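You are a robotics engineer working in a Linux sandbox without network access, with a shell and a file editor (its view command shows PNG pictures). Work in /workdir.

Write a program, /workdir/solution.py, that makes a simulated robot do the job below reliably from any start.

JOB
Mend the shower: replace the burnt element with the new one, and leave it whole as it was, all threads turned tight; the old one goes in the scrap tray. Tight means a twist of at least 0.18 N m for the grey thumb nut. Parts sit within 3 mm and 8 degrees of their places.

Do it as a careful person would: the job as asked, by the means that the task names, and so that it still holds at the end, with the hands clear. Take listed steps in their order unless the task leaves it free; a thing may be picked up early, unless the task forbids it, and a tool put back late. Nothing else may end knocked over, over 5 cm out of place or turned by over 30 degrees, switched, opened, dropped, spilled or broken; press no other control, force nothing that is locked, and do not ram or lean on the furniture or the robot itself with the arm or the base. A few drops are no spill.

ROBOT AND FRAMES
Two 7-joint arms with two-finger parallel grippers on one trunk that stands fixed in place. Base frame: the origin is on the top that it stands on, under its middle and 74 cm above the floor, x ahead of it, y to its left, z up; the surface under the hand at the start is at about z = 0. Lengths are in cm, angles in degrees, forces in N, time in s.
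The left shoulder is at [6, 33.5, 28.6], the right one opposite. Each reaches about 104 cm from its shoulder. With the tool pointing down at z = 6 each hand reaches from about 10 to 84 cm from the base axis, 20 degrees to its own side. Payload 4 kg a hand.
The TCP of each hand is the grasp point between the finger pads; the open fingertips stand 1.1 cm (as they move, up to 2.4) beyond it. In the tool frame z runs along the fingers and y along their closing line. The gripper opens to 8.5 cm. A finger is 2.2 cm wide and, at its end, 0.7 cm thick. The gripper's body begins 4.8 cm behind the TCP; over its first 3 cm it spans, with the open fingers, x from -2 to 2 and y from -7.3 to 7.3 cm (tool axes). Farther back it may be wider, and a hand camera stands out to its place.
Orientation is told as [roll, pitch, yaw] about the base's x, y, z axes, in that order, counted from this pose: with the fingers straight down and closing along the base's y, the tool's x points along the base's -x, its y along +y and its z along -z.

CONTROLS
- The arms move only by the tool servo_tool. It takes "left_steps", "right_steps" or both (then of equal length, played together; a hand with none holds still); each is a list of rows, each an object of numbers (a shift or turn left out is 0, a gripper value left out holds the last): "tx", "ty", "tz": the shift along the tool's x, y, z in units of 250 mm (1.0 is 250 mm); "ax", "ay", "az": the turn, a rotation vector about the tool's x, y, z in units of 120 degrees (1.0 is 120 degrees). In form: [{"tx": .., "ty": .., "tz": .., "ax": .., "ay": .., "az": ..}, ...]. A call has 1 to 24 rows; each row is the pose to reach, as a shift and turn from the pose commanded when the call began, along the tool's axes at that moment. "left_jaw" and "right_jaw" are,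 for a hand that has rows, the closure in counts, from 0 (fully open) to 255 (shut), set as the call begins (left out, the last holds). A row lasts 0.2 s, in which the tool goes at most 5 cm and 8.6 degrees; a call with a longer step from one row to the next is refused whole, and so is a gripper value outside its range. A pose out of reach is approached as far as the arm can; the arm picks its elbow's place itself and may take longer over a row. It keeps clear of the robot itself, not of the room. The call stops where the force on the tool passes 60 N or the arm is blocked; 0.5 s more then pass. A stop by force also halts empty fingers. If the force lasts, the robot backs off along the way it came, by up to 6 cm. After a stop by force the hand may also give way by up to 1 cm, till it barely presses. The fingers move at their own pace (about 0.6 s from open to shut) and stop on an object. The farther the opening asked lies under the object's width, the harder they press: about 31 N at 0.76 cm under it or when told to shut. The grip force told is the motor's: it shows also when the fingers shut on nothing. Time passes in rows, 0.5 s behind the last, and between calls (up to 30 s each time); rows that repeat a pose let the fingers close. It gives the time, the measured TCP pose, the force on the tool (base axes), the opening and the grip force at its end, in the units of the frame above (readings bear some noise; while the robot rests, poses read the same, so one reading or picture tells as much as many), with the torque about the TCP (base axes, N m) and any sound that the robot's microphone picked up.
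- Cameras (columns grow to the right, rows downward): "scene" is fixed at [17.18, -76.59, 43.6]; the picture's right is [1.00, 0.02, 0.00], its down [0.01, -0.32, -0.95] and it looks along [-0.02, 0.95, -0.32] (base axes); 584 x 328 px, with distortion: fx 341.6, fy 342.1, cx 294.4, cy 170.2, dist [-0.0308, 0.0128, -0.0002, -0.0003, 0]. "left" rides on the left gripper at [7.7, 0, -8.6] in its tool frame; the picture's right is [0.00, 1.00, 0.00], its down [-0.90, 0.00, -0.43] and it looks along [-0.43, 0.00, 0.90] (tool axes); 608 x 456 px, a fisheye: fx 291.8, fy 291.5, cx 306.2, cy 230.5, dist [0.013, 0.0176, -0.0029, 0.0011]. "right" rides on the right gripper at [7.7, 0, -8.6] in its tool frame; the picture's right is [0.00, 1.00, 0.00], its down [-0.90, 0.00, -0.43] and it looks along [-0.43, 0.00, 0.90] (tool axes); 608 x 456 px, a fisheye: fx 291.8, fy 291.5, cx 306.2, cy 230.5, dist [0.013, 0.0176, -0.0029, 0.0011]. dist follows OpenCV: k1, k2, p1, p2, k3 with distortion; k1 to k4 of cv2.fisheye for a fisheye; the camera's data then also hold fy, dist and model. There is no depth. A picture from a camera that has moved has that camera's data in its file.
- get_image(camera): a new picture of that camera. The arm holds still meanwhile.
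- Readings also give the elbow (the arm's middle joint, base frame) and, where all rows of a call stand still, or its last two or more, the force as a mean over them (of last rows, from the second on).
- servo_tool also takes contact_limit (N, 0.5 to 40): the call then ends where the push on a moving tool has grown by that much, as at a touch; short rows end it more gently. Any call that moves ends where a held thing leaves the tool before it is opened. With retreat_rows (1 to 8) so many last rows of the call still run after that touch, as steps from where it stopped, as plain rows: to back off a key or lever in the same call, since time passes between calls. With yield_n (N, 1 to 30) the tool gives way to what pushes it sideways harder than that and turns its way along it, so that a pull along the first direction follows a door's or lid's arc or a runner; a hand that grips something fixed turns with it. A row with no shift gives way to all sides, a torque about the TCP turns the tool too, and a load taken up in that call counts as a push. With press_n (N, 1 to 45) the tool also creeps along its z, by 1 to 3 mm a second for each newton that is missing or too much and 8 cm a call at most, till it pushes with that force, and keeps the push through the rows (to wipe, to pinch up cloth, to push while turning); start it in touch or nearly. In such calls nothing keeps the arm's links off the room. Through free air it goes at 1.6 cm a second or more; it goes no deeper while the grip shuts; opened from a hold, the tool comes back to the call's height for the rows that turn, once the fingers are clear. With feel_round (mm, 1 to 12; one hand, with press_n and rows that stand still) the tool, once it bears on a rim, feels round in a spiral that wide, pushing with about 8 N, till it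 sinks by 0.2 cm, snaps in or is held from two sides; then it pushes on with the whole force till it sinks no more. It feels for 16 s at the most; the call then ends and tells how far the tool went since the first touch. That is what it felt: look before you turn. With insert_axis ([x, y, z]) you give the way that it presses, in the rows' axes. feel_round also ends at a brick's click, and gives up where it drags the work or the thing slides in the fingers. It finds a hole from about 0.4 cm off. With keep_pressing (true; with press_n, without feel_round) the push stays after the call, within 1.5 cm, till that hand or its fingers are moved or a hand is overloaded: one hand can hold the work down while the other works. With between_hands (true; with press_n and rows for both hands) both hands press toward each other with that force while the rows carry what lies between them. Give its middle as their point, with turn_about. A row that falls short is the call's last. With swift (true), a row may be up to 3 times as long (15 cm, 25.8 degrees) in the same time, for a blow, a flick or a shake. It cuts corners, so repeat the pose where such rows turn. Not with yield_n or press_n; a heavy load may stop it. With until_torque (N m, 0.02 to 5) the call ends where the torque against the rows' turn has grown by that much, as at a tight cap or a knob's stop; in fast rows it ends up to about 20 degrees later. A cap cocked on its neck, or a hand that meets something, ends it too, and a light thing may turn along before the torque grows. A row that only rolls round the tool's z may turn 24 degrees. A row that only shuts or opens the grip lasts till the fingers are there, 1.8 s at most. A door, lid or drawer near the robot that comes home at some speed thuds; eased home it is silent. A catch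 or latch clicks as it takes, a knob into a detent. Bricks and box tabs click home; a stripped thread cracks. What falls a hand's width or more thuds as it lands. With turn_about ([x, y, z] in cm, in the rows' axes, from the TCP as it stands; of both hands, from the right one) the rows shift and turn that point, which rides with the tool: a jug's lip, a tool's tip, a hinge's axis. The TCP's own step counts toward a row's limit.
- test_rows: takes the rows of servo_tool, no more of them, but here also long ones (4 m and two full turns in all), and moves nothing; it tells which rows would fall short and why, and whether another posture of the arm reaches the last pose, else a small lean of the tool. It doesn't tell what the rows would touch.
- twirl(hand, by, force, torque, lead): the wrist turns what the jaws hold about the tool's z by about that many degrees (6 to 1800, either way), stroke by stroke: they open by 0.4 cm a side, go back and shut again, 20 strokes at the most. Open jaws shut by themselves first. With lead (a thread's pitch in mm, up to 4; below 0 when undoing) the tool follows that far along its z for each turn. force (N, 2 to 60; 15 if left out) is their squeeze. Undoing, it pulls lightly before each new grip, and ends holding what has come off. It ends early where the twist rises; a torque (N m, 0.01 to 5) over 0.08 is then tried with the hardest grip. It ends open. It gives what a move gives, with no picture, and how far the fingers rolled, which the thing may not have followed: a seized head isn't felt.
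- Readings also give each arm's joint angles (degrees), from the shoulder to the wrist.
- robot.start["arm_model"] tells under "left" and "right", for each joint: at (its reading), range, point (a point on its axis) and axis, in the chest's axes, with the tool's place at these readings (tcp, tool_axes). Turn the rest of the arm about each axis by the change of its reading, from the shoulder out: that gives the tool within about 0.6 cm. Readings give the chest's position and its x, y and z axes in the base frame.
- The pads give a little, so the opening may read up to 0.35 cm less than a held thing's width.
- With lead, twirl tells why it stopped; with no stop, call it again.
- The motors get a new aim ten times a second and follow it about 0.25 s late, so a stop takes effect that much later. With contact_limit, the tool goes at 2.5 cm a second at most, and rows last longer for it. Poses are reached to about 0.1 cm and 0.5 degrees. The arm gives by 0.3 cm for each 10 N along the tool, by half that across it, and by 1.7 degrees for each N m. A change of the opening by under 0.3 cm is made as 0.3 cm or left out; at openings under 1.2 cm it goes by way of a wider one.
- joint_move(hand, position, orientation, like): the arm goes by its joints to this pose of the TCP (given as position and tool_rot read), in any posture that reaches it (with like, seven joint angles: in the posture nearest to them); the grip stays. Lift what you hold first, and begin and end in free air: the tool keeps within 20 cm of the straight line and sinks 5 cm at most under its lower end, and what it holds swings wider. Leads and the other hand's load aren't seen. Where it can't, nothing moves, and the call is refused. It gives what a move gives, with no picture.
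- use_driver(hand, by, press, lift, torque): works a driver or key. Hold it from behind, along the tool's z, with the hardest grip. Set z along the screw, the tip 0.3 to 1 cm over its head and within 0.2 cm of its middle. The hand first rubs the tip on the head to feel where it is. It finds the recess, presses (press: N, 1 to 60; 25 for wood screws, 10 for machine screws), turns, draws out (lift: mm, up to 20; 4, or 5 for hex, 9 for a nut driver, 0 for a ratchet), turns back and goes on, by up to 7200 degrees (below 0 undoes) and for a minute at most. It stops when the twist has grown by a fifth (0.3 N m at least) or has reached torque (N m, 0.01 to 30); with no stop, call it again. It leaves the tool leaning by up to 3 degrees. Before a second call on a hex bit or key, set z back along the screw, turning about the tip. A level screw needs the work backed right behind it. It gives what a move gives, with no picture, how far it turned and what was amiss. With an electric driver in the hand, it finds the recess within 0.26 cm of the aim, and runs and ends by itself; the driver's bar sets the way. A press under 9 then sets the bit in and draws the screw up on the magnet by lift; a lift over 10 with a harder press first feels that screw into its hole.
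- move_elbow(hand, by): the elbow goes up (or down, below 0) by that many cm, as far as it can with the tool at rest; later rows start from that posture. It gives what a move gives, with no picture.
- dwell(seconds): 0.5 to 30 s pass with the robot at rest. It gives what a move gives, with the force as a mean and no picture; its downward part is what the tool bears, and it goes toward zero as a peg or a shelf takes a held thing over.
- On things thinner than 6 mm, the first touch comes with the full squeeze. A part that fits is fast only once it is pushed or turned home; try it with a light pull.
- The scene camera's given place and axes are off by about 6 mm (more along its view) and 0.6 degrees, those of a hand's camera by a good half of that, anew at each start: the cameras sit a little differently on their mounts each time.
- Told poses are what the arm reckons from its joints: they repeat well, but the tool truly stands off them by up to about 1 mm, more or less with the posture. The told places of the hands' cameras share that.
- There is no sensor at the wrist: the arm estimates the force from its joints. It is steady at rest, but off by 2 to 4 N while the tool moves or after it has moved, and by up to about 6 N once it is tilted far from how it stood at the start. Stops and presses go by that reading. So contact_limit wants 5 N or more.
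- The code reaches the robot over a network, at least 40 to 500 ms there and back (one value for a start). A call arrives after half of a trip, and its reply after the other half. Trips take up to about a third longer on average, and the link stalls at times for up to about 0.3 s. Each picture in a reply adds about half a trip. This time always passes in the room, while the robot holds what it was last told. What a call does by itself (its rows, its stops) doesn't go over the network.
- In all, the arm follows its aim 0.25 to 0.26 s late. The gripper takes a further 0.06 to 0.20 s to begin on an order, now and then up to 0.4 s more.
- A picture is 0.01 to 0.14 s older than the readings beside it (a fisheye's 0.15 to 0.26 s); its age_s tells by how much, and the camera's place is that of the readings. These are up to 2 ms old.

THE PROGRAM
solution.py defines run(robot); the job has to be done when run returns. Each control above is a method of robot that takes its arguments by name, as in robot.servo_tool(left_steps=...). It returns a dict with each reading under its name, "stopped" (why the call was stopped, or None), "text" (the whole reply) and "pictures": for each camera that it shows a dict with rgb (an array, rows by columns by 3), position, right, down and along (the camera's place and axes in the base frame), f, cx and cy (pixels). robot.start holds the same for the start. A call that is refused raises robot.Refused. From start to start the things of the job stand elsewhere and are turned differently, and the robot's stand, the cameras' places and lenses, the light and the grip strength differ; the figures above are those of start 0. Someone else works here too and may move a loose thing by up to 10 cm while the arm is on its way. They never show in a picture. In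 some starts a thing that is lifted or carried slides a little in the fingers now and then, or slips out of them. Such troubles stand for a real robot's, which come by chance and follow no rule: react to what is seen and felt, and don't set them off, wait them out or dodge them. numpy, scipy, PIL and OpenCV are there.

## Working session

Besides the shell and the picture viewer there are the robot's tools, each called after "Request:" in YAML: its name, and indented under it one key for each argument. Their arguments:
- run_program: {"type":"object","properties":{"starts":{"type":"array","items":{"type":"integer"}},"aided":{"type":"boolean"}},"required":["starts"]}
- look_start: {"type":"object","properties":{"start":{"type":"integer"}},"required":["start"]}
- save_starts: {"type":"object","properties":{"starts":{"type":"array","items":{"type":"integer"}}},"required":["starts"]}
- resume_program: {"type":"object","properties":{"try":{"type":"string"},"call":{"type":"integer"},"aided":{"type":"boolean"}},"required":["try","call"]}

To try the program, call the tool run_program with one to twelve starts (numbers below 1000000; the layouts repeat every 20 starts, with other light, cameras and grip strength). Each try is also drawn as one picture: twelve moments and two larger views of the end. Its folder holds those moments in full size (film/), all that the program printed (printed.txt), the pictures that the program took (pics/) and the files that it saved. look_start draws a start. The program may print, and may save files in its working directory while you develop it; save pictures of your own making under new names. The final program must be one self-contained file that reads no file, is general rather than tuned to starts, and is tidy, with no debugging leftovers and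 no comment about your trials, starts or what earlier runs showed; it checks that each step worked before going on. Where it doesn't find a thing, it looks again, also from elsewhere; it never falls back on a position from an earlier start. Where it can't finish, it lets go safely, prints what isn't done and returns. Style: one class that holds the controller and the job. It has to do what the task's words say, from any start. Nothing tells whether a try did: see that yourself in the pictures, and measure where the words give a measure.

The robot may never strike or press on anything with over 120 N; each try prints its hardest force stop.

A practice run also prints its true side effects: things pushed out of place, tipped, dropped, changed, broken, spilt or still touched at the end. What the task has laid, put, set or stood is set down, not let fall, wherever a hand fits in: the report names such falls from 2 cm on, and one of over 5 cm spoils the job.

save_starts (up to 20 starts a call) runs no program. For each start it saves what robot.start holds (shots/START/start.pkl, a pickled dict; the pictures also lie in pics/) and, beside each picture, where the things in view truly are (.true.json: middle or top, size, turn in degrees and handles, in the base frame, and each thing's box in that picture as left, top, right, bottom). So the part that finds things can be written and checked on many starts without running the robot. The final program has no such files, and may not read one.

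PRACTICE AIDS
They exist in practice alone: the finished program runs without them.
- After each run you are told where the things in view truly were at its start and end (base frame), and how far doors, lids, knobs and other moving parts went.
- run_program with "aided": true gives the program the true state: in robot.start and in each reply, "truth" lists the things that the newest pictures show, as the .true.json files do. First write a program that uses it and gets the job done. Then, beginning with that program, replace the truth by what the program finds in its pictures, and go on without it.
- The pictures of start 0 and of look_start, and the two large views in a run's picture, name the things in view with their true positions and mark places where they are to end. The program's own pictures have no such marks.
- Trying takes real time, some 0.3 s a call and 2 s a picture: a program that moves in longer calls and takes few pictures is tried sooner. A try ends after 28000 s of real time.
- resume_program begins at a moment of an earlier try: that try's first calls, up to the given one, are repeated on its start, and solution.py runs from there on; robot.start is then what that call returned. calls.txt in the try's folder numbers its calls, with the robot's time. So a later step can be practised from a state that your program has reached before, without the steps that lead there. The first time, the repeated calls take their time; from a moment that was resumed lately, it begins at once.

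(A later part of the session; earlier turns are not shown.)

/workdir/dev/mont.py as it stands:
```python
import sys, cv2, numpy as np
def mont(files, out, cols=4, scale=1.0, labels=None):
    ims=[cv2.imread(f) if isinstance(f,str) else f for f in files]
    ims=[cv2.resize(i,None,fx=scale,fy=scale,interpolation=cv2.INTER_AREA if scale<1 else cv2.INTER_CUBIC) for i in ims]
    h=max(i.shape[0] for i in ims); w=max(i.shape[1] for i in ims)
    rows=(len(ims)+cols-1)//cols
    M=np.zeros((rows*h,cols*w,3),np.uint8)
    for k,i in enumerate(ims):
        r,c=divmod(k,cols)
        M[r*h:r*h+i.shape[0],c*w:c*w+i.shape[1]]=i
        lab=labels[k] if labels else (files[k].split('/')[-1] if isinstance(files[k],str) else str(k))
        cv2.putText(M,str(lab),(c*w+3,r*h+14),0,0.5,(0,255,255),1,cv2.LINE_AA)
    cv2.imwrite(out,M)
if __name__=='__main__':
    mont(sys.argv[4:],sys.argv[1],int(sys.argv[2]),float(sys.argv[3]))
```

View /tmp/m_scene.png

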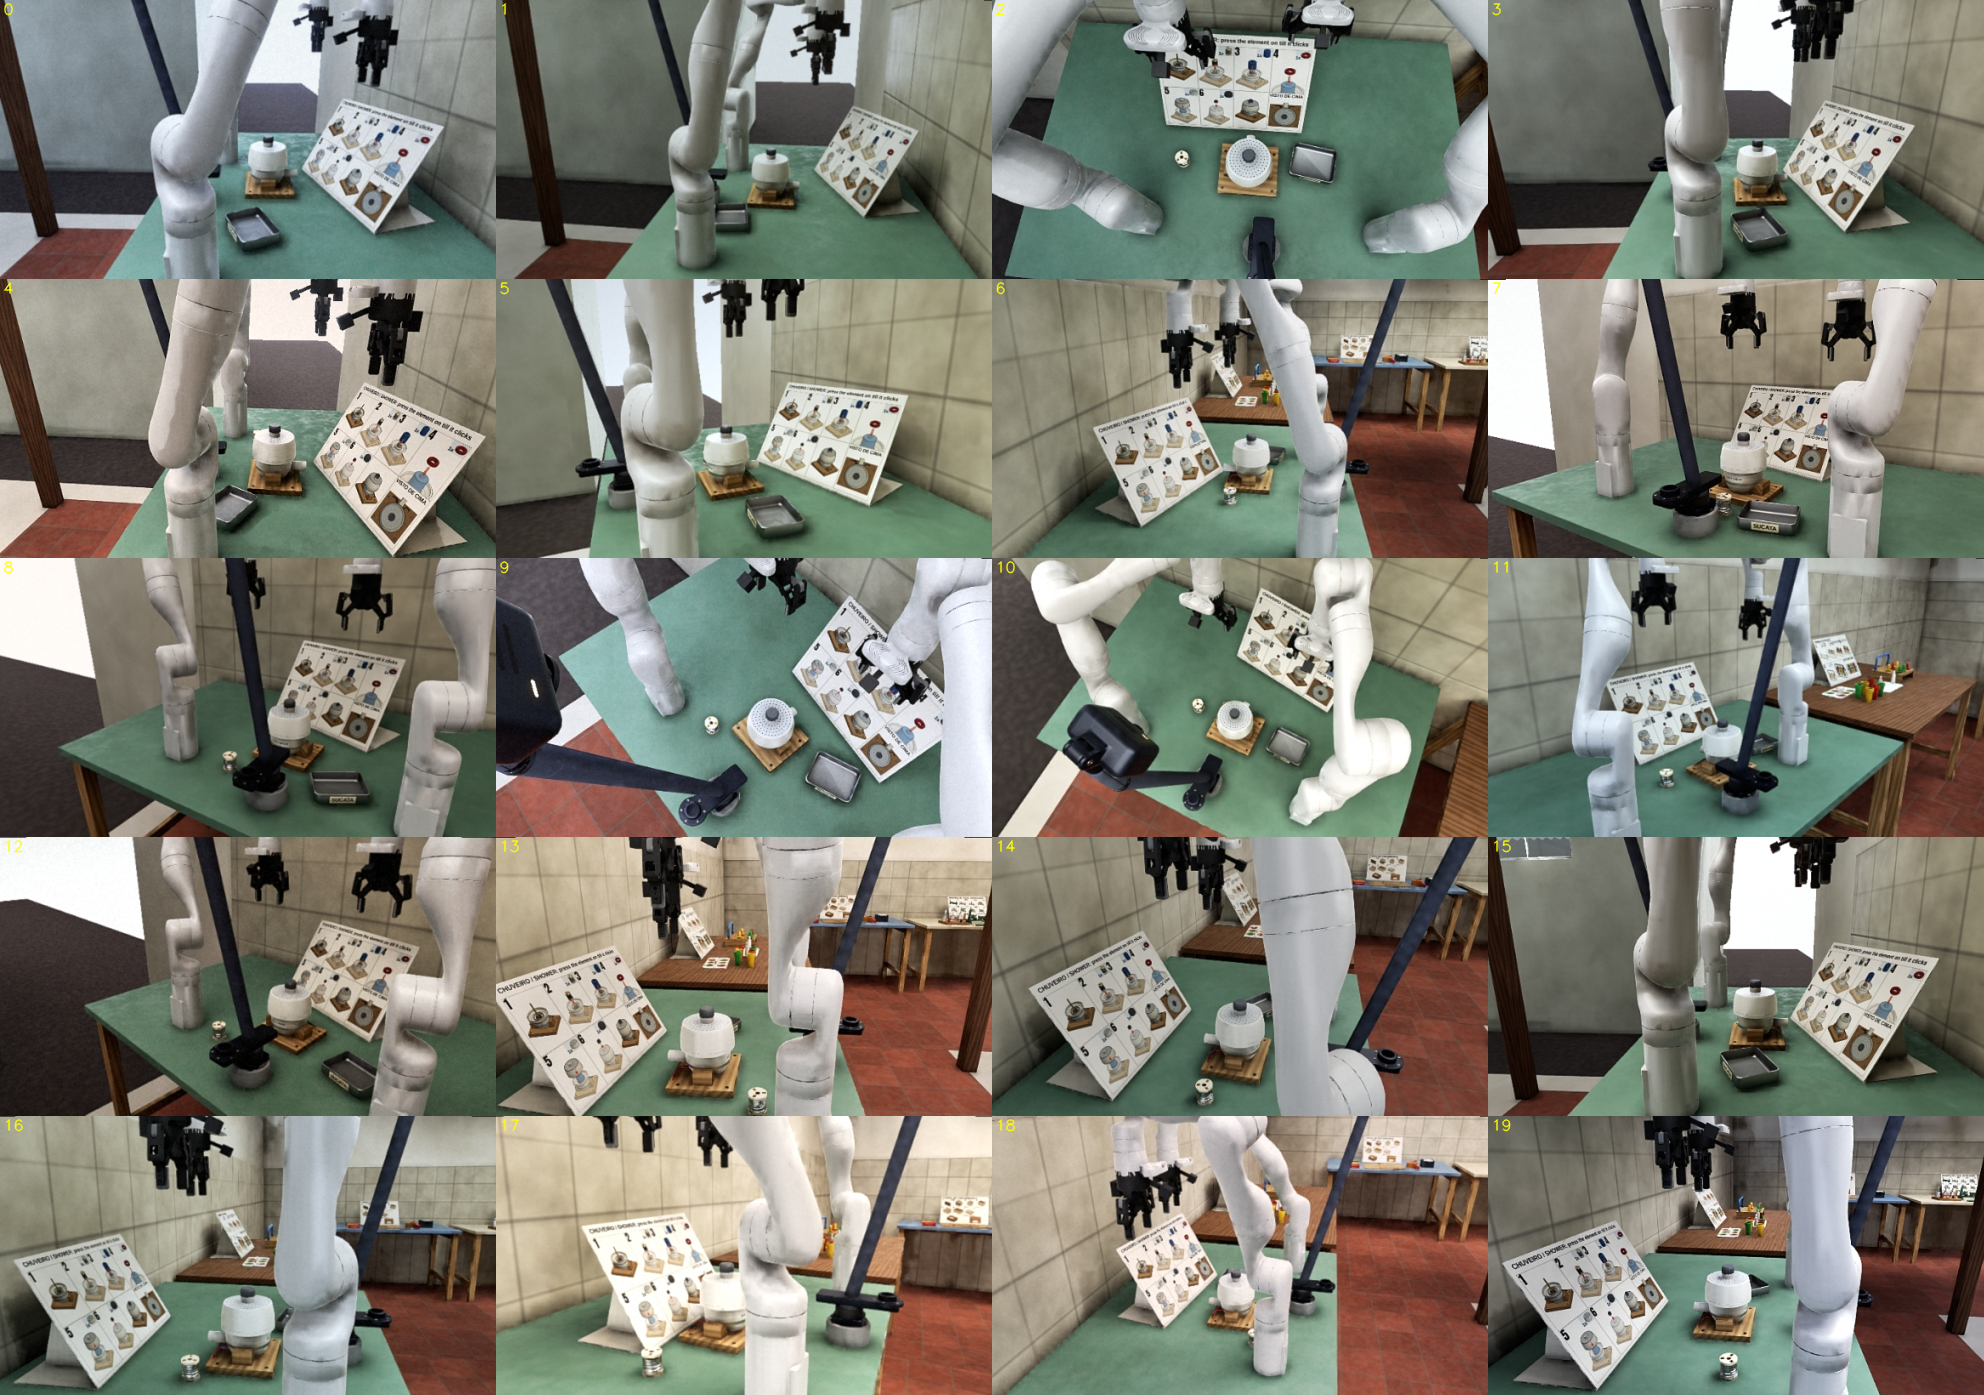

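View /tmp/m_right.png

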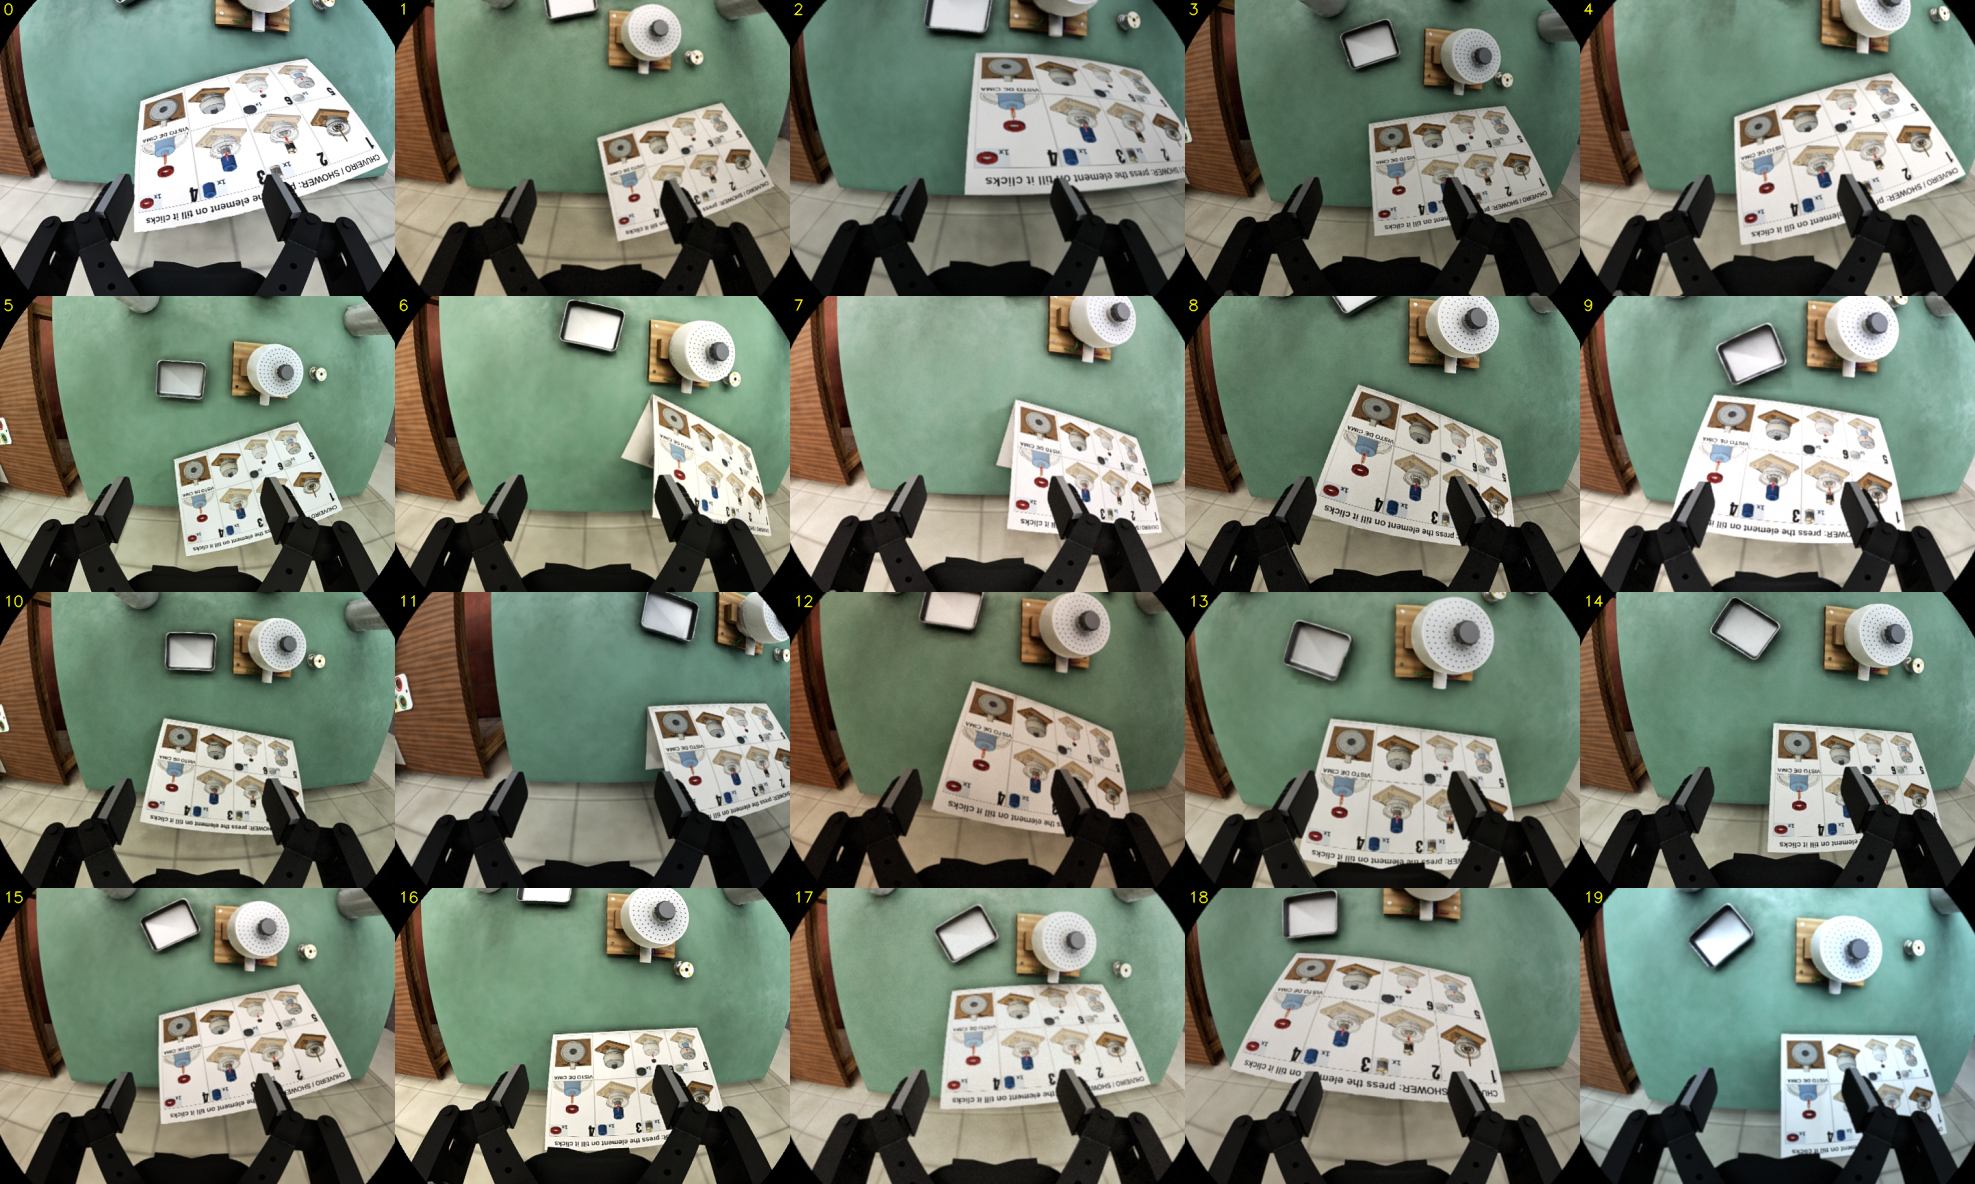

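```bash
cd /workdir; cat > dev/base.py <<'E'
import numpy as np, cv2
from scipy.spatial.transform import Rotation as Rot
np.set_printoptions(precision=2, suppress=True, linewidth=200)
DOWN = np.diag([-1.0, 1.0, -1.0])
def rot(roll=0, pitch=0, yaw=0):
    return Rot.from_euler('xyz', [roll, pitch, yaw], degrees=True).as_matrix() @ DOWN
class B:
    def __init__(s, robot):
        s.r = robot; s.last = robot.start
    def pose(s, h):
        return np.array(s.last[h+'_position'], float), rot(*s.last[h+'_tool_rot'])
    def rows(s, h, p, R, step=4.5, turn=8.0, hold=0):
        p0, R0 = s.pose(h)
        d = R0.T @ (np.array(p, float) - p0)
        w = Rot.from_matrix(R0.T @ R).as_rotvec(degrees=True)
        n = max(1, int(np.ceil(max(np.linalg.norm(d)/step, np.linalg.norm(w)/turn))))
        m = min(n, 24-hold)
        out = []
        for i in list(range(1, m+1))+[m]*hold:
            a = d*i/n/25; b = w*i/n/120
            out.append(dict(tx=a[0], ty=a[1], tz=a[2], ax=b[0], ay=b[1], az=b[2]))
        return [{k: float(v) for k, v in r.items()} for r in out], m == n
    def note(s, r, h, tag=''):
        s.last = r if h+'_position' in r else s.last
        print(tag, h, 't', r.get('clock'), r.get(h+'_position'), r.get(h+'_tool_rot'), 'F', r.get(h+'_ft_force'), 'T', r.get(h+'_wrist_torque'), 'gap', r.get(h+'_finger_gap'), r.get(h+'_finger_force'), 'J', r.get(h+'_joint angles'), 'stop', r.get('stopped'))
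        extra = [l for l in r['text'].split('\n') if not l.startswith(('left_', 'right_', 'clock', 'chest'))]
        if extra: print('     ', extra)
        return r
    def go(s, h, p, R=None, jaw=None, step=4.5, hold=0, **kw):
        R = s.pose(h)[1] if R is None else R
        for _ in range(6):
            rows, done = s.rows(h, p, R, step, hold=hold)
            a = {h+'_steps': rows}
            if jaw is not None: a[h+'_jaw'] = jaw
            r = s.note(s.r.servo_tool(**a, **kw), h, 'go')
            if done or r['stopped']: break
        return r
    def jaw(s, h, jaw):
        return s.note(s.r.servo_tool(**{h+'_steps': [{}], h+'_jaw': jaw}), h, 'jaw')
    def pic(s, cam):
        r = s.r.get_image(camera=cam)
        return r['pictures'][cam]
    def truth(s, r=None):
        for t in (r or s.last).get('truth', []): print('    TRUTH', t)
E
cat > dev/mk.sh <<'E'
#!/bin/bash
cat /workdir/dev/base.py - > /workdir/solution.py
E
chmod +x dev/mk.sh
dev/mk.sh <<'E'
def run(robot):
    b = B(robot)
    print(robot.start.keys()); b.truth()
    r = b.go('right', [38, -3, 30], rot(0, -20, 16))
    print(r.keys(), r['pictures'].keys()); print(r['text'])
    r = robot.get_image(camera='right'); print(r.keys()); print(r['text'])
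    b.go('right', [42, -6, 24], rot(0, -20, 16)); b.pic('right')
    b.go('right', [39, 4, 24], rot(0, -20, 16)); b.pic('right')
    b.go('right', [36, 14, 25], rot(0, -20, 16)); b.pic('right')
    b.go('right', [25, 10, 32], rot(0, 0, 0)); b.pic('right')
    b.go('right', [21.5, 10, 22], rot(0, 0, 0)); b.truth(robot.get_image(camera='right'))
    b.go('right', [25, -15, 25], rot(0, 0, 0)); b.pic('right')
    b.go('left', [22, 30, 25], rot(0, 0, 0)); b.pic('left')
    b.go('left', [20, 27.4, 8], rot(0, 0, 0)); b.truth(robot.get_image(camera='left'))
E
```

```text
(no output)
```

Request:
run_program:
  starts: [0]
  aided: true

```text
start 0: the program ran to its end; ended at 25 s after 18 calls; force stops 0; side effects: none; picture: runs/002_start0/film.png
truly, at the start (base frame, cm): shower rose middle [21.5, 10.0, 12.4], turned -90.0 degrees; new element middle [19.8, 27.4, 2.2], turned 166.0 degrees; grey thumb nut middle [21.5, 10.0, 16.5], turned -90.0 degrees; scrap top [16.6, -15.6, 0.4], turned -66.0 degrees; leaflet middle [50.2, 6.9, 13.3], turned -74.0 degrees
truly, at the end (base frame, cm): shower rose middle [21.5, 10.0, 12.4], turned -90.0 degrees; new element middle [19.8, 27.4, 2.2], turned 166.0 degrees; grey thumb nut middle [21.5, 10.0, 16.5], turned -90.0 degrees; scrap top [16.6, -15.6, 0.4], turned -66.0 degrees; scrap tray middle [16.6, -15.6, 1.5], turned -66.0 degrees; leaflet middle [50.2, 6.9, 13.3], turned -74.0 degrees
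's z of: [320.0, -120.0]"]
    TRUTH {'name': 'shower rose', 'centre': [21.5, 10.0, 12.4], 'size': [12.6, 12.6, 6.3], 'yaw': -90.0, 'tilt': 0, 'foot_top_z': [9.3, 15.6]}
    TRUTH {'name': 'new element', 'centre': [19.8, 27.4, 2.2], 'size': [3.8, 3.8, 4.4], 'yaw': 166.0, 'tilt': 0, 'foot_top_z': [0.0, 4.4]}
    TRUTH {'name': 'grey thumb nut', 'centre': [21.5, 10.0, 16.5], 'size': [3.4, 3.4, 1.9], 'yaw': -90.0, 'tilt': 0, 'foot_top_z': [15.6, 17.5]}
    TRUTH {'name': 'scrap', 'top': [16.6, -15.6, 0.4], 'size': [12.4, 9.4], 'yaw': -66.0}
    TRUTH {'name': 'leaflet', 'centre': [50.2, 6.9, 13.3], 'size': [42.0, 19.3, 26.5], 'yaw': -74.0, 'tilt': 0, 'foot_top_z': [0.0, 26.5]}
    TRUTH {'name': 'scrap tray', 'centre': [16.6, -15.6, 1.5], 'size': [13.0, 10.0, 3.0], 'yaw': -66.0, 'tilt': 0, 'foot_top_z': [0.0, 3.0]}
go right t 15.6 [24.92, -15.02, 25.08] [0.1, 0.3, -0.3] F [1.8, 1.8, -0.7] T [-0.35, 0.35, 0.26] gap 8.52 0.0 J [37.3, -2.1, -5.4, 119.8, -0.5, 62.4, 137.3] stop None
      ["right joints allow a turn about the tool's z of: [310.0, -40.0]"]
go left t 18.6 [21.94, 30.04, 24.92] [0.2, -0.2, 0.2] F [-0.6, -0.8, -0.4] T [-0.04, -0.27, 0.01] gap 8.52 0.1 J [-22.2, -18.8, -21.7, 130.9, -7.3, 66.6, -175.8] stop None
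      ["left joints allow a turn about the tool's z of: [360.0, -110.0]"]
go left t 24.4 [20.89, 28.56, 15.5] [-0.2, 0.0, 0.0] F [-0.5, -1.4, 0.3] T [0.17, 0.01, -0.04] gap 8.52 0.0 J [-106.7, -59.6, -47.7, 145.1, -39.9, 85.5, -98.5] stop None
      ['left hand out of reach, approached as far as the arm can: row 3 (row 3: joint 4 at its end (1 is at the shoulder); short by 3.3 cm and 0.0 degrees)', "left joints allow a turn about the tool's z of: [0.0, -80.0]"]
    TRUTH {'name': 'shower rose', 'centre': [21.5, 10.0, 12.4], 'size': [12.6, 12.6, 6.3], 'yaw': -90.0, 'tilt': 0, 'foot_top_z': [9.3, 15.6]}
    TRUTH {'name': 'new element', 'centre': [19.8, 27.4, 2.2], 'size': [3.8, 3.8, 4.4], 'yaw': 166.0, 'tilt': 0, 'foot_top_z': [0.0, 4.4]}
    TRUTH {'name': 'grey thumb nut', 'centre': [21.5, 10.0, 16.5], 'size': [3.4, 3.4, 1.9], 'yaw': -90.0, 'tilt': 0, 'foot_top_z': [15.6, 17.5]}
    TRUTH {'name': 'scrap', 'top': [16.6, -15.6, 0.4], 'size': [12.4, 9.4], 'yaw': -66.0}
    TRUTH {'name': 'scrap tray', 'centre': [16.6, -15.6, 1.5], 'size': [13.0, 10.0, 3.0], 'yaw': -66.0, 'tilt': 0, 'foot_top_z': [0.0, 3.0]}
    TRUTH {'name': 'leaflet', 'centre': [50.2, 6.9, 13.3], 'size': [42.0, 19.3, 26.5], 'yaw': -74.0, 'tilt': 0, 'foot_top_z': [0.0, 26.5]}
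```

```bash
cd /workdir; ls runs/002_start0 runs/002_start0/*/; cut -c1-400 runs/002_start0/printed.txt | grep -v TRUTH; cat runs/002_start0/calls.txt | cut -c1-200
```

```text
runs/002_start0:
calls.txt
film
film.png
pics
printed.txt
solution.py

runs/002_start0/film/:
00_0s.png
01_0s.png
02_6s.png
03_6s.png
04_11s.png
05_11s.png
06_16s.png
07_16s.png
08_24s.png
09_24s.png
10_25s.png
11_25s.png

runs/002_start0/pics/:
000_left.json
000_left.png
000_right.json
000_right.png
000_scene.json
000_scene.png
002_right.json
002_right.png
004_right.json
004_right.png
007_right.json
007_right.png
009_right.json
009_right.png
011_right.json
011_right.png
014_right.json
014_right.png
016_right.json
016_right.png
019_left.json
019_left.png
022_left.json
022_left.png
dict_keys(['stopped', 'text', 'clock', 'left_position', 'left_tool_rot', 'left_ft_force', 'left_wrist_torque', 'left_finger_gap', 'left_finger_force', 'left_joint angles', 'left_elbow', 'right_position', 'right_tool_rot', 'right_ft_force', 'right_wrist_torque', 'right_finger_gap', 'right_finger_force', 'right_joint angles', 'right_elbow', 'chest position', 'chest axes', 'truth', 'pictures', 'arm_m
go right t 1.6 [38.03, -3.02, 30.02] [0.1, -20.0, 16.2] F [-0.5, 0.0, -1.3] T [0.14, 0.08, 0.11] gap 8.52 0.1 J [43.6, 7.6, -8.2, 103.3, 15.5, 53.5, 137.1] stop None
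      ["right joints allow a turn about the tool's z of: [320.0, -40.0]"]
dict_keys(['stopped', 'text', 'clock', 'left_position', 'left_tool_rot', 'left_ft_force', 'left_wrist_torque', 'left_finger_gap', 'left_finger_force', 'left_joint angles', 'left_elbow', 'right_position', 'right_tool_rot', 'right_ft_force', 'right_wrist_torque', 'right_finger_gap', 'right_finger_force', 'right_joint angles', 'right_elbow', "right joints allow a turn about the tool's z of", 'chest p
clock: 1.6
left_position: [41.13, 42.05, 43.29]
left_tool_rot: [0.0, -0.1, 0.1]
left_ft_force: [0.3, -0.1, 0.3]
left_wrist_torque: [0.01, 0.06, -0.01]
left_finger_gap: 8.52
left_finger_force: 0.2
left_joint angles: [-1.8, 6.6, 15.3, 76.4, -1.8, 97.1, -163.3]
left_elbow: [11.0, 33.7, 70.4]
right_position: [38.03, -3.02, 30.02]
right_tool_rot: [0.1, -20.0, 16.2]
right_ft_force: [-0.5, 0.0, -1.3]
right_wrist_torque: [0.14, 0.08, 0.11]
right_finger_gap: 8.52
right_finger_force: 0.1
right_joint angles: [43.6, 7.6, -8.2, 103.3, 15.5, 53.5, 137.1]
right_elbow: [10.29, -29.61, 70.31]
right joints allow a turn about the tool's z of: [320.0, -40.0]
chest position: [0.01, 0.01, 28.59]
chest axes: [[1.0, 0.0, 0.0], [0.0, 1.0, 0.0], [0.0, 0.0, 1.0]]
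dict_keys(['stopped', 'text', 'taken', 'truth', 'pictures'])
taken
go right t 3.5 [41.99, -5.99, 23.97] [0.2, -19.8, 15.7] F [-0.3, -0.2, 1.1] T [0.18, 0.16, 0.18] gap 8.52 0.0 J [37.7, 12.2, -6.0, 109.9, 15.6, 41.2, 142.1] stop None
      ["right joints allow a turn about the tool's z of: [360.0, -40.0]"]
go right t 5.7 [38.92, 4.02, 23.91] [-0.5, -20.2, 15.9] F [1.0, 0.3, -0.9] T [0.09, 0.09, 0.16] gap 8.52 0.0 J [52.2, 19.3, -5.8, 100.1, 21.3, 47.6, 125.7] stop None
      ["right joints allow a turn about the tool's z of: [360.0, -80.0]"]
go right t 8.1 [36.0, 13.94, 25.1] [-0.2, -20.2, 16.2] F [-0.1, -0.5, -2.5] T [0.15, 0.05, 0.38] gap 8.52 0.0 J [60.8, 27.5, -7.7, 84.9, 23.1, 57.1, 118.1] stop None
      ["right joints allow a turn about the tool's z of: [340.0, -70.0]"]
go right t 10.6 [24.98, 10.0, 32.12] [0.4, 0.1, 0.2] F [0.8, 1.2, -2.9] T [0.0, 0.39, 0.03] gap 8.52 0.1 J [59.6, 22.4, -9.6, 76.1, 3.5, 81.4, 111.2] stop None
      ["right joints allow a turn about the tool's z of: [340.0, -70.0]"]
go right t 12.6 [21.49, 9.9, 21.88] [0.0, 0.2, 0.2] F [-0.6, -0.3, -1.6] T [0.0, 0.22, 0.3] gap 8.52 0.1 J [62.2, 25.2, -11.2, 91.5, 5.1, 63.8, 105.6] stop None
      ["right joints allow a turn about the tool's z of: [320.0, -120.0]"]
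go right t 15.6 [24.92, -15.02, 25.08] [0.1, 0.3, -0.3] F [1.8, 1.8, -0.7] T [-0.35, 0.35, 0.26] gap 8.52 0.0 J [37.3, -2.1, -5.4, 119.8, -0.5, 62.4, 137.3] stop None
      ["right joints allow a turn about the tool's z of: [310.0, -40.0]"]
go left t 18.6 [21.94, 30.04, 24.92] [0.2, -0.2, 0.2] F [-0.6, -0.8, -0.4] T [-0.04, -0.27, 0.01] gap 8.52 0.1 J [-22.2, -18.8, -21.7, 130.9, -7.3, 66.6, -175.8] stop None
      ["left joints allow a turn about the tool's z of: [360.0, -110.0]"]
go left t 24.4 [20.89, 28.56, 15.5] [-0.2, 0.0, 0.0] F [-0.5, -1.4, 0.3] T [0.17, 0.01, -0.04] gap 8.52 0.0 J [-106.7, -59.6, -47.7, 145.1, -39.9, 85.5, -98.5] stop None
      ['left hand out of reach, approached as far as the arm can: row 3 (row 3: joint 4 at its end (1 is at the shoulder); short by 3.3 cm and 0.0 degrees)', "left joints allow a turn about the tool's z of: [0.0, -80.0]"]
1 1.6 s servo_tool
2 2.0 s get_image
3 3.5 s servo_tool
4 3.9 s get_image
5 5.7 s servo_tool
6 6.2 s get_image
7 8.1 s servo_tool
8 8.6 s get_image
9 10.6 s servo_tool
10 10.9 s get_image
11 12.6 s servo_tool
12 13.1 s get_image
13 15.6 s servo_tool
14 16.1 s get_image
15 18.6 s servo_tool
16 19.1 s get_image
17 24.4 s servo_tool
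18 24.9 s get_image
```

```bash
cd /workdir; python3 - <<'E'
import sys; sys.path.insert(0,'dev')
from mont import mont
import cv2
d='runs/002_start0/pics/'
mont([cv2.rotate(cv2.imread(d+f),cv2.ROTATE_180) for f in ['002_right.png','004_right.png','007_right.png','009_right.png']],'/tmp/a.png',2,1.6)
mont([d+f for f in ['011_right.png','014_right.png','019_left.png','022_left.png']],'/tmp/b.png',2,1.5)
E
```

```text
(no output)
```

View /tmp/a.png

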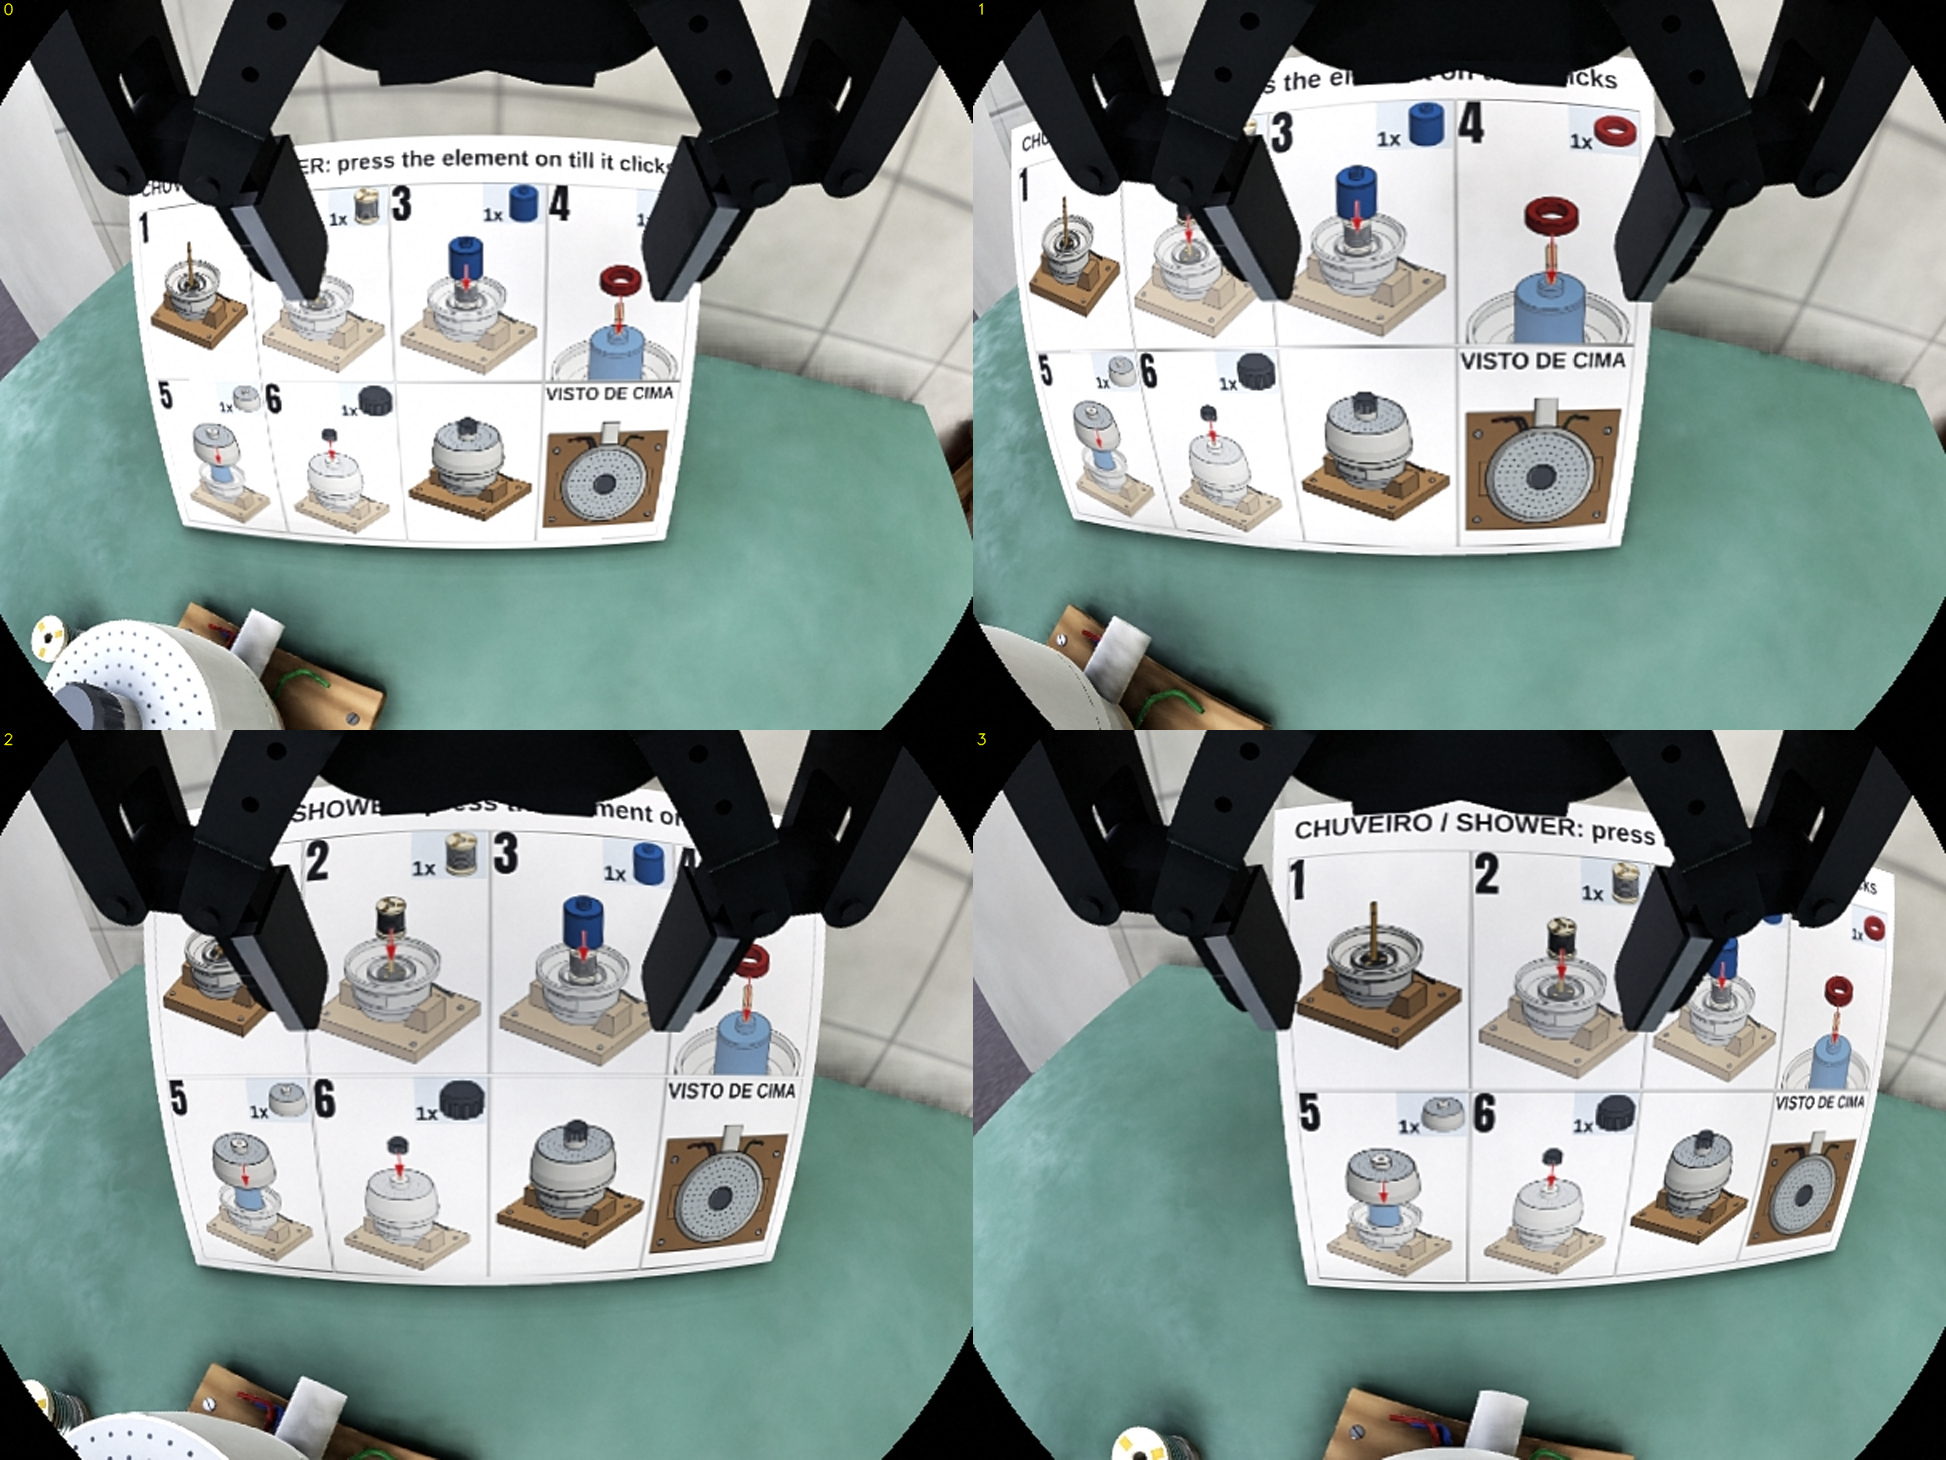

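View /tmp/b.png

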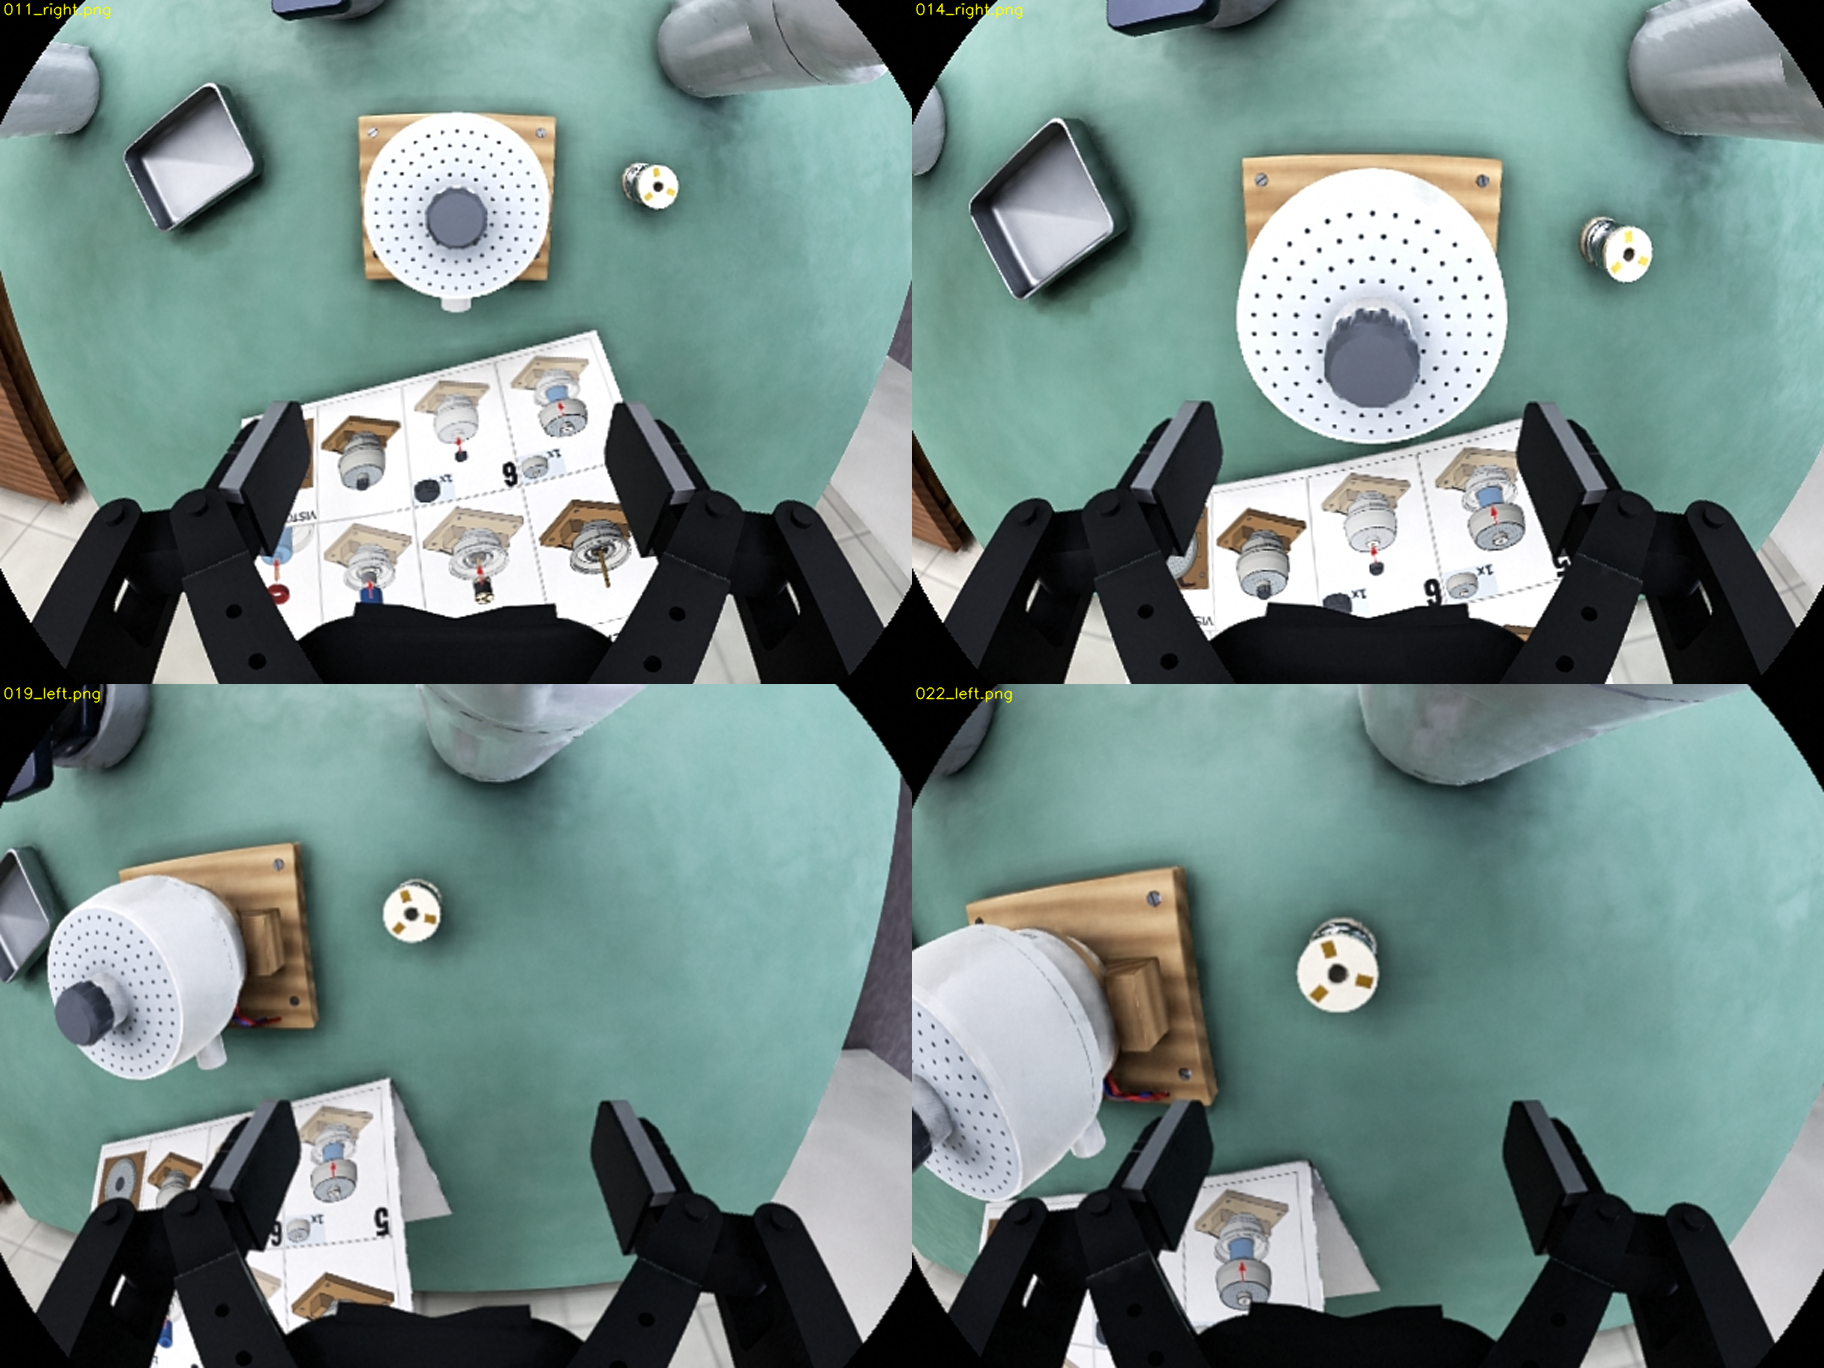

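```bash
cd /workdir; cat >> dev/base.py <<'E'
def tip(g): return 1.1 + np.sqrt(5.75**2 - (3.7-(8.5-g)/2)**2) - 4.4
def cnt(g): return int(np.clip(round(255*(1-g/8.5)), 0, 255))
def tr(r, *names):
    for t in r.get('truth', []):
        if not names or any(n in t['name'] for n in names): print('    TRUTH', {k: v for k, v in t.items() if k != 'box'})
E
dev/mk.sh <<'E'
def run(robot):
    b = B(robot); h='right'
    b.go(h, [21.5, 10, 30], rot(0, 0, 0))
    for g in (7,6,5,4,3,2,1,0.5,5):
        b.jaw(h, cnt(g)); print(g, cnt(g))
    b.go(h, [21.5, 10, 18.2], rot(0, 0, 0), hold=2)
    b.go(h, [21.5, 10, 18.2], rot(0, 0, 0), hold=2)
    b.pic(h)
    r=b.jaw(h, 255); tr(r,'nut','rose')
    for i in range(4):
        r=b.note(robot.twirl(hand=h, by=-720, force=40, lead=-1.25), h, 'twirl'); print(r['text'] if i==0 else ''); tr(robot.get_image(camera=h),'nut','rose')
        if r[h+'_finger_force']>5: break
E
```

```text
(no output)
```

Request:
run_program:
  starts: [0]
  aided: true

```text
start 0: the program ran to its end; ended at 267 s after 22 calls; force stops 0; side effects: yd shower nut is still touched; picture: runs/003_start0/film.png
truly, at the start (base frame, cm): shower rose middle [21.5, 10.0, 12.4], turned -90.0 degrees; new element middle [19.8, 27.4, 2.2], turned 166.0 degrees; grey thumb nut middle [21.5, 10.0, 16.5], turned -90.0 degrees; scrap top [16.6, -15.6, 0.4], turned -66.0 degrees; leaflet middle [50.2, 6.9, 13.3], turned -74.0 degrees
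truly, at the end (base frame, cm): shower rose middle [21.5, 10.0, 12.4], turned -90.0 degrees; new element middle [19.8, 27.4, 2.2], turned 166.0 degrees; grey thumb nut middle [21.5, 10.0, 17.9], turned -172.0 degrees; scrap top [16.6, -15.6, 0.4], turned -66.0 degrees; leaflet middle [50.2, 6.9, 13.3], turned -74.0 degrees; scrap tray middle [16.6, -15.6, 1.5], turned -66.0 degrees
nger_gap: 8.52
left_finger_force: 0.1
left_joint angles: [-1.7, 6.6, 15.3, 76.5, -1.8, 97.0, -163.3]
left_elbow: [11.0, 33.7, 70.4]
right_position: [21.51, 9.98, 18.5]
right_tool_rot: [-0.9, -0.4, 0.5]
right_ft_force: [-1.4, 1.4, -1.1]
right_mean force: [-1.36, 1.36, -1.12]
right_wrist_torque: [-0.17, -0.06, 0.2]
right_finger_gap: 5.08
right_finger_force: 0.1
right_joint angles: [42.5, 34.7, -44.4, 93.2, 26.9, 64.0, 86.2]
right_elbow: [23.91, -17.61, 63.41]
chest position: [0.01, 0.01, 28.59]
chest axes: [[1.0, 0.0, 0.0], [0.0, 1.0, 0.0], [0.0, 0.0, 1.0]]
fingers rolled: -720.0
strokes: 6
    TRUTH {'name': 'shower rose', 'centre': [21.5, 10.0, 12.4], 'size': [12.6, 12.6, 6.3], 'yaw': -90.0, 'tilt': 0, 'foot_top_z': [9.3, 15.6]}
    TRUTH {'name': 'grey thumb nut', 'centre': [21.5, 10.0, 16.8], 'size': [3.4, 3.4, 1.9], 'yaw': -90.0, 'tilt': 0, 'foot_top_z': [15.8, 17.7]}
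twirl right t 168.9 [21.47, 10.0, 18.78] [-0.9, -0.6, 0.3] F [-0.5, -2.0, 0.0] T [0.38, 0.11, 0.15] gap 5.08 0.1 J [42.1, 34.8, -45.3, 92.9, 27.5, 64.7, 85.5] stop None
      ['fingers rolled: -720.0', 'strokes: 6']

    TRUTH {'name': 'shower rose', 'centre': [21.5, 10.0, 12.4], 'size': [12.6, 12.6, 6.3], 'yaw': -90.0, 'tilt': 0, 'foot_top_z': [9.3, 15.6]}
    TRUTH {'name': 'grey thumb nut', 'centre': [21.5, 10.0, 17.0], 'size': [3.4, 3.4, 1.9], 'yaw': -91.0, 'tilt': 0, 'foot_top_z': [16.1, 18.0]}
twirl right t 242.5 [21.55, 9.99, 19.09] [-1.1, -0.9, 1.0] F [-0.1, 1.0, -0.5] T [-0.07, 0.27, 0.09] gap 5.08 0.1 J [42.2, 34.7, -45.6, 92.6, 27.8, 65.3, 86.0] stop None
      ['fingers rolled: -720.0', 'strokes: 6']

    TRUTH {'name': 'shower rose', 'centre': [21.5, 10.0, 12.4], 'size': [12.6, 12.6, 6.3], 'yaw': -90.0, 'tilt': 0, 'foot_top_z': [9.3, 15.6]}
    TRUTH {'name': 'grey thumb nut', 'centre': [21.5, 10.0, 17.3], 'size': [3.4, 3.4, 1.9], 'yaw': -93.0, 'tilt': 0, 'foot_top_z': [16.3, 18.2]}
twirl right t 265.7 [21.49, 9.99, 19.73] [-0.7, 1.0, 100.9] F [0.1, -0.3, -2.8] T [0.11, 0.27, 0.11] gap 3.4 30.8 J [32.0, 45.7, -70.8, 91.9, 45.0, 76.2, 171.1] stop it has come off its thread and is still held
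      ['fingers rolled: -280.0', 'strokes: 3', 'stopped: it has come off its thread and is still held']

    TRUTH {'name': 'shower rose', 'centre': [21.5, 10.0, 12.4], 'size': [12.6, 12.6, 6.3], 'yaw': -90.0, 'tilt': 0, 'foot_top_z': [9.3, 15.6]}
    TRUTH {'name': 'grey thumb nut', 'centre': [21.5, 10.0, 17.9], 'size': [3.4, 3.4, 1.9], 'yaw': -172.0, 'tilt': 3, 'foot_top_z': [16.8, 18.9]}
```

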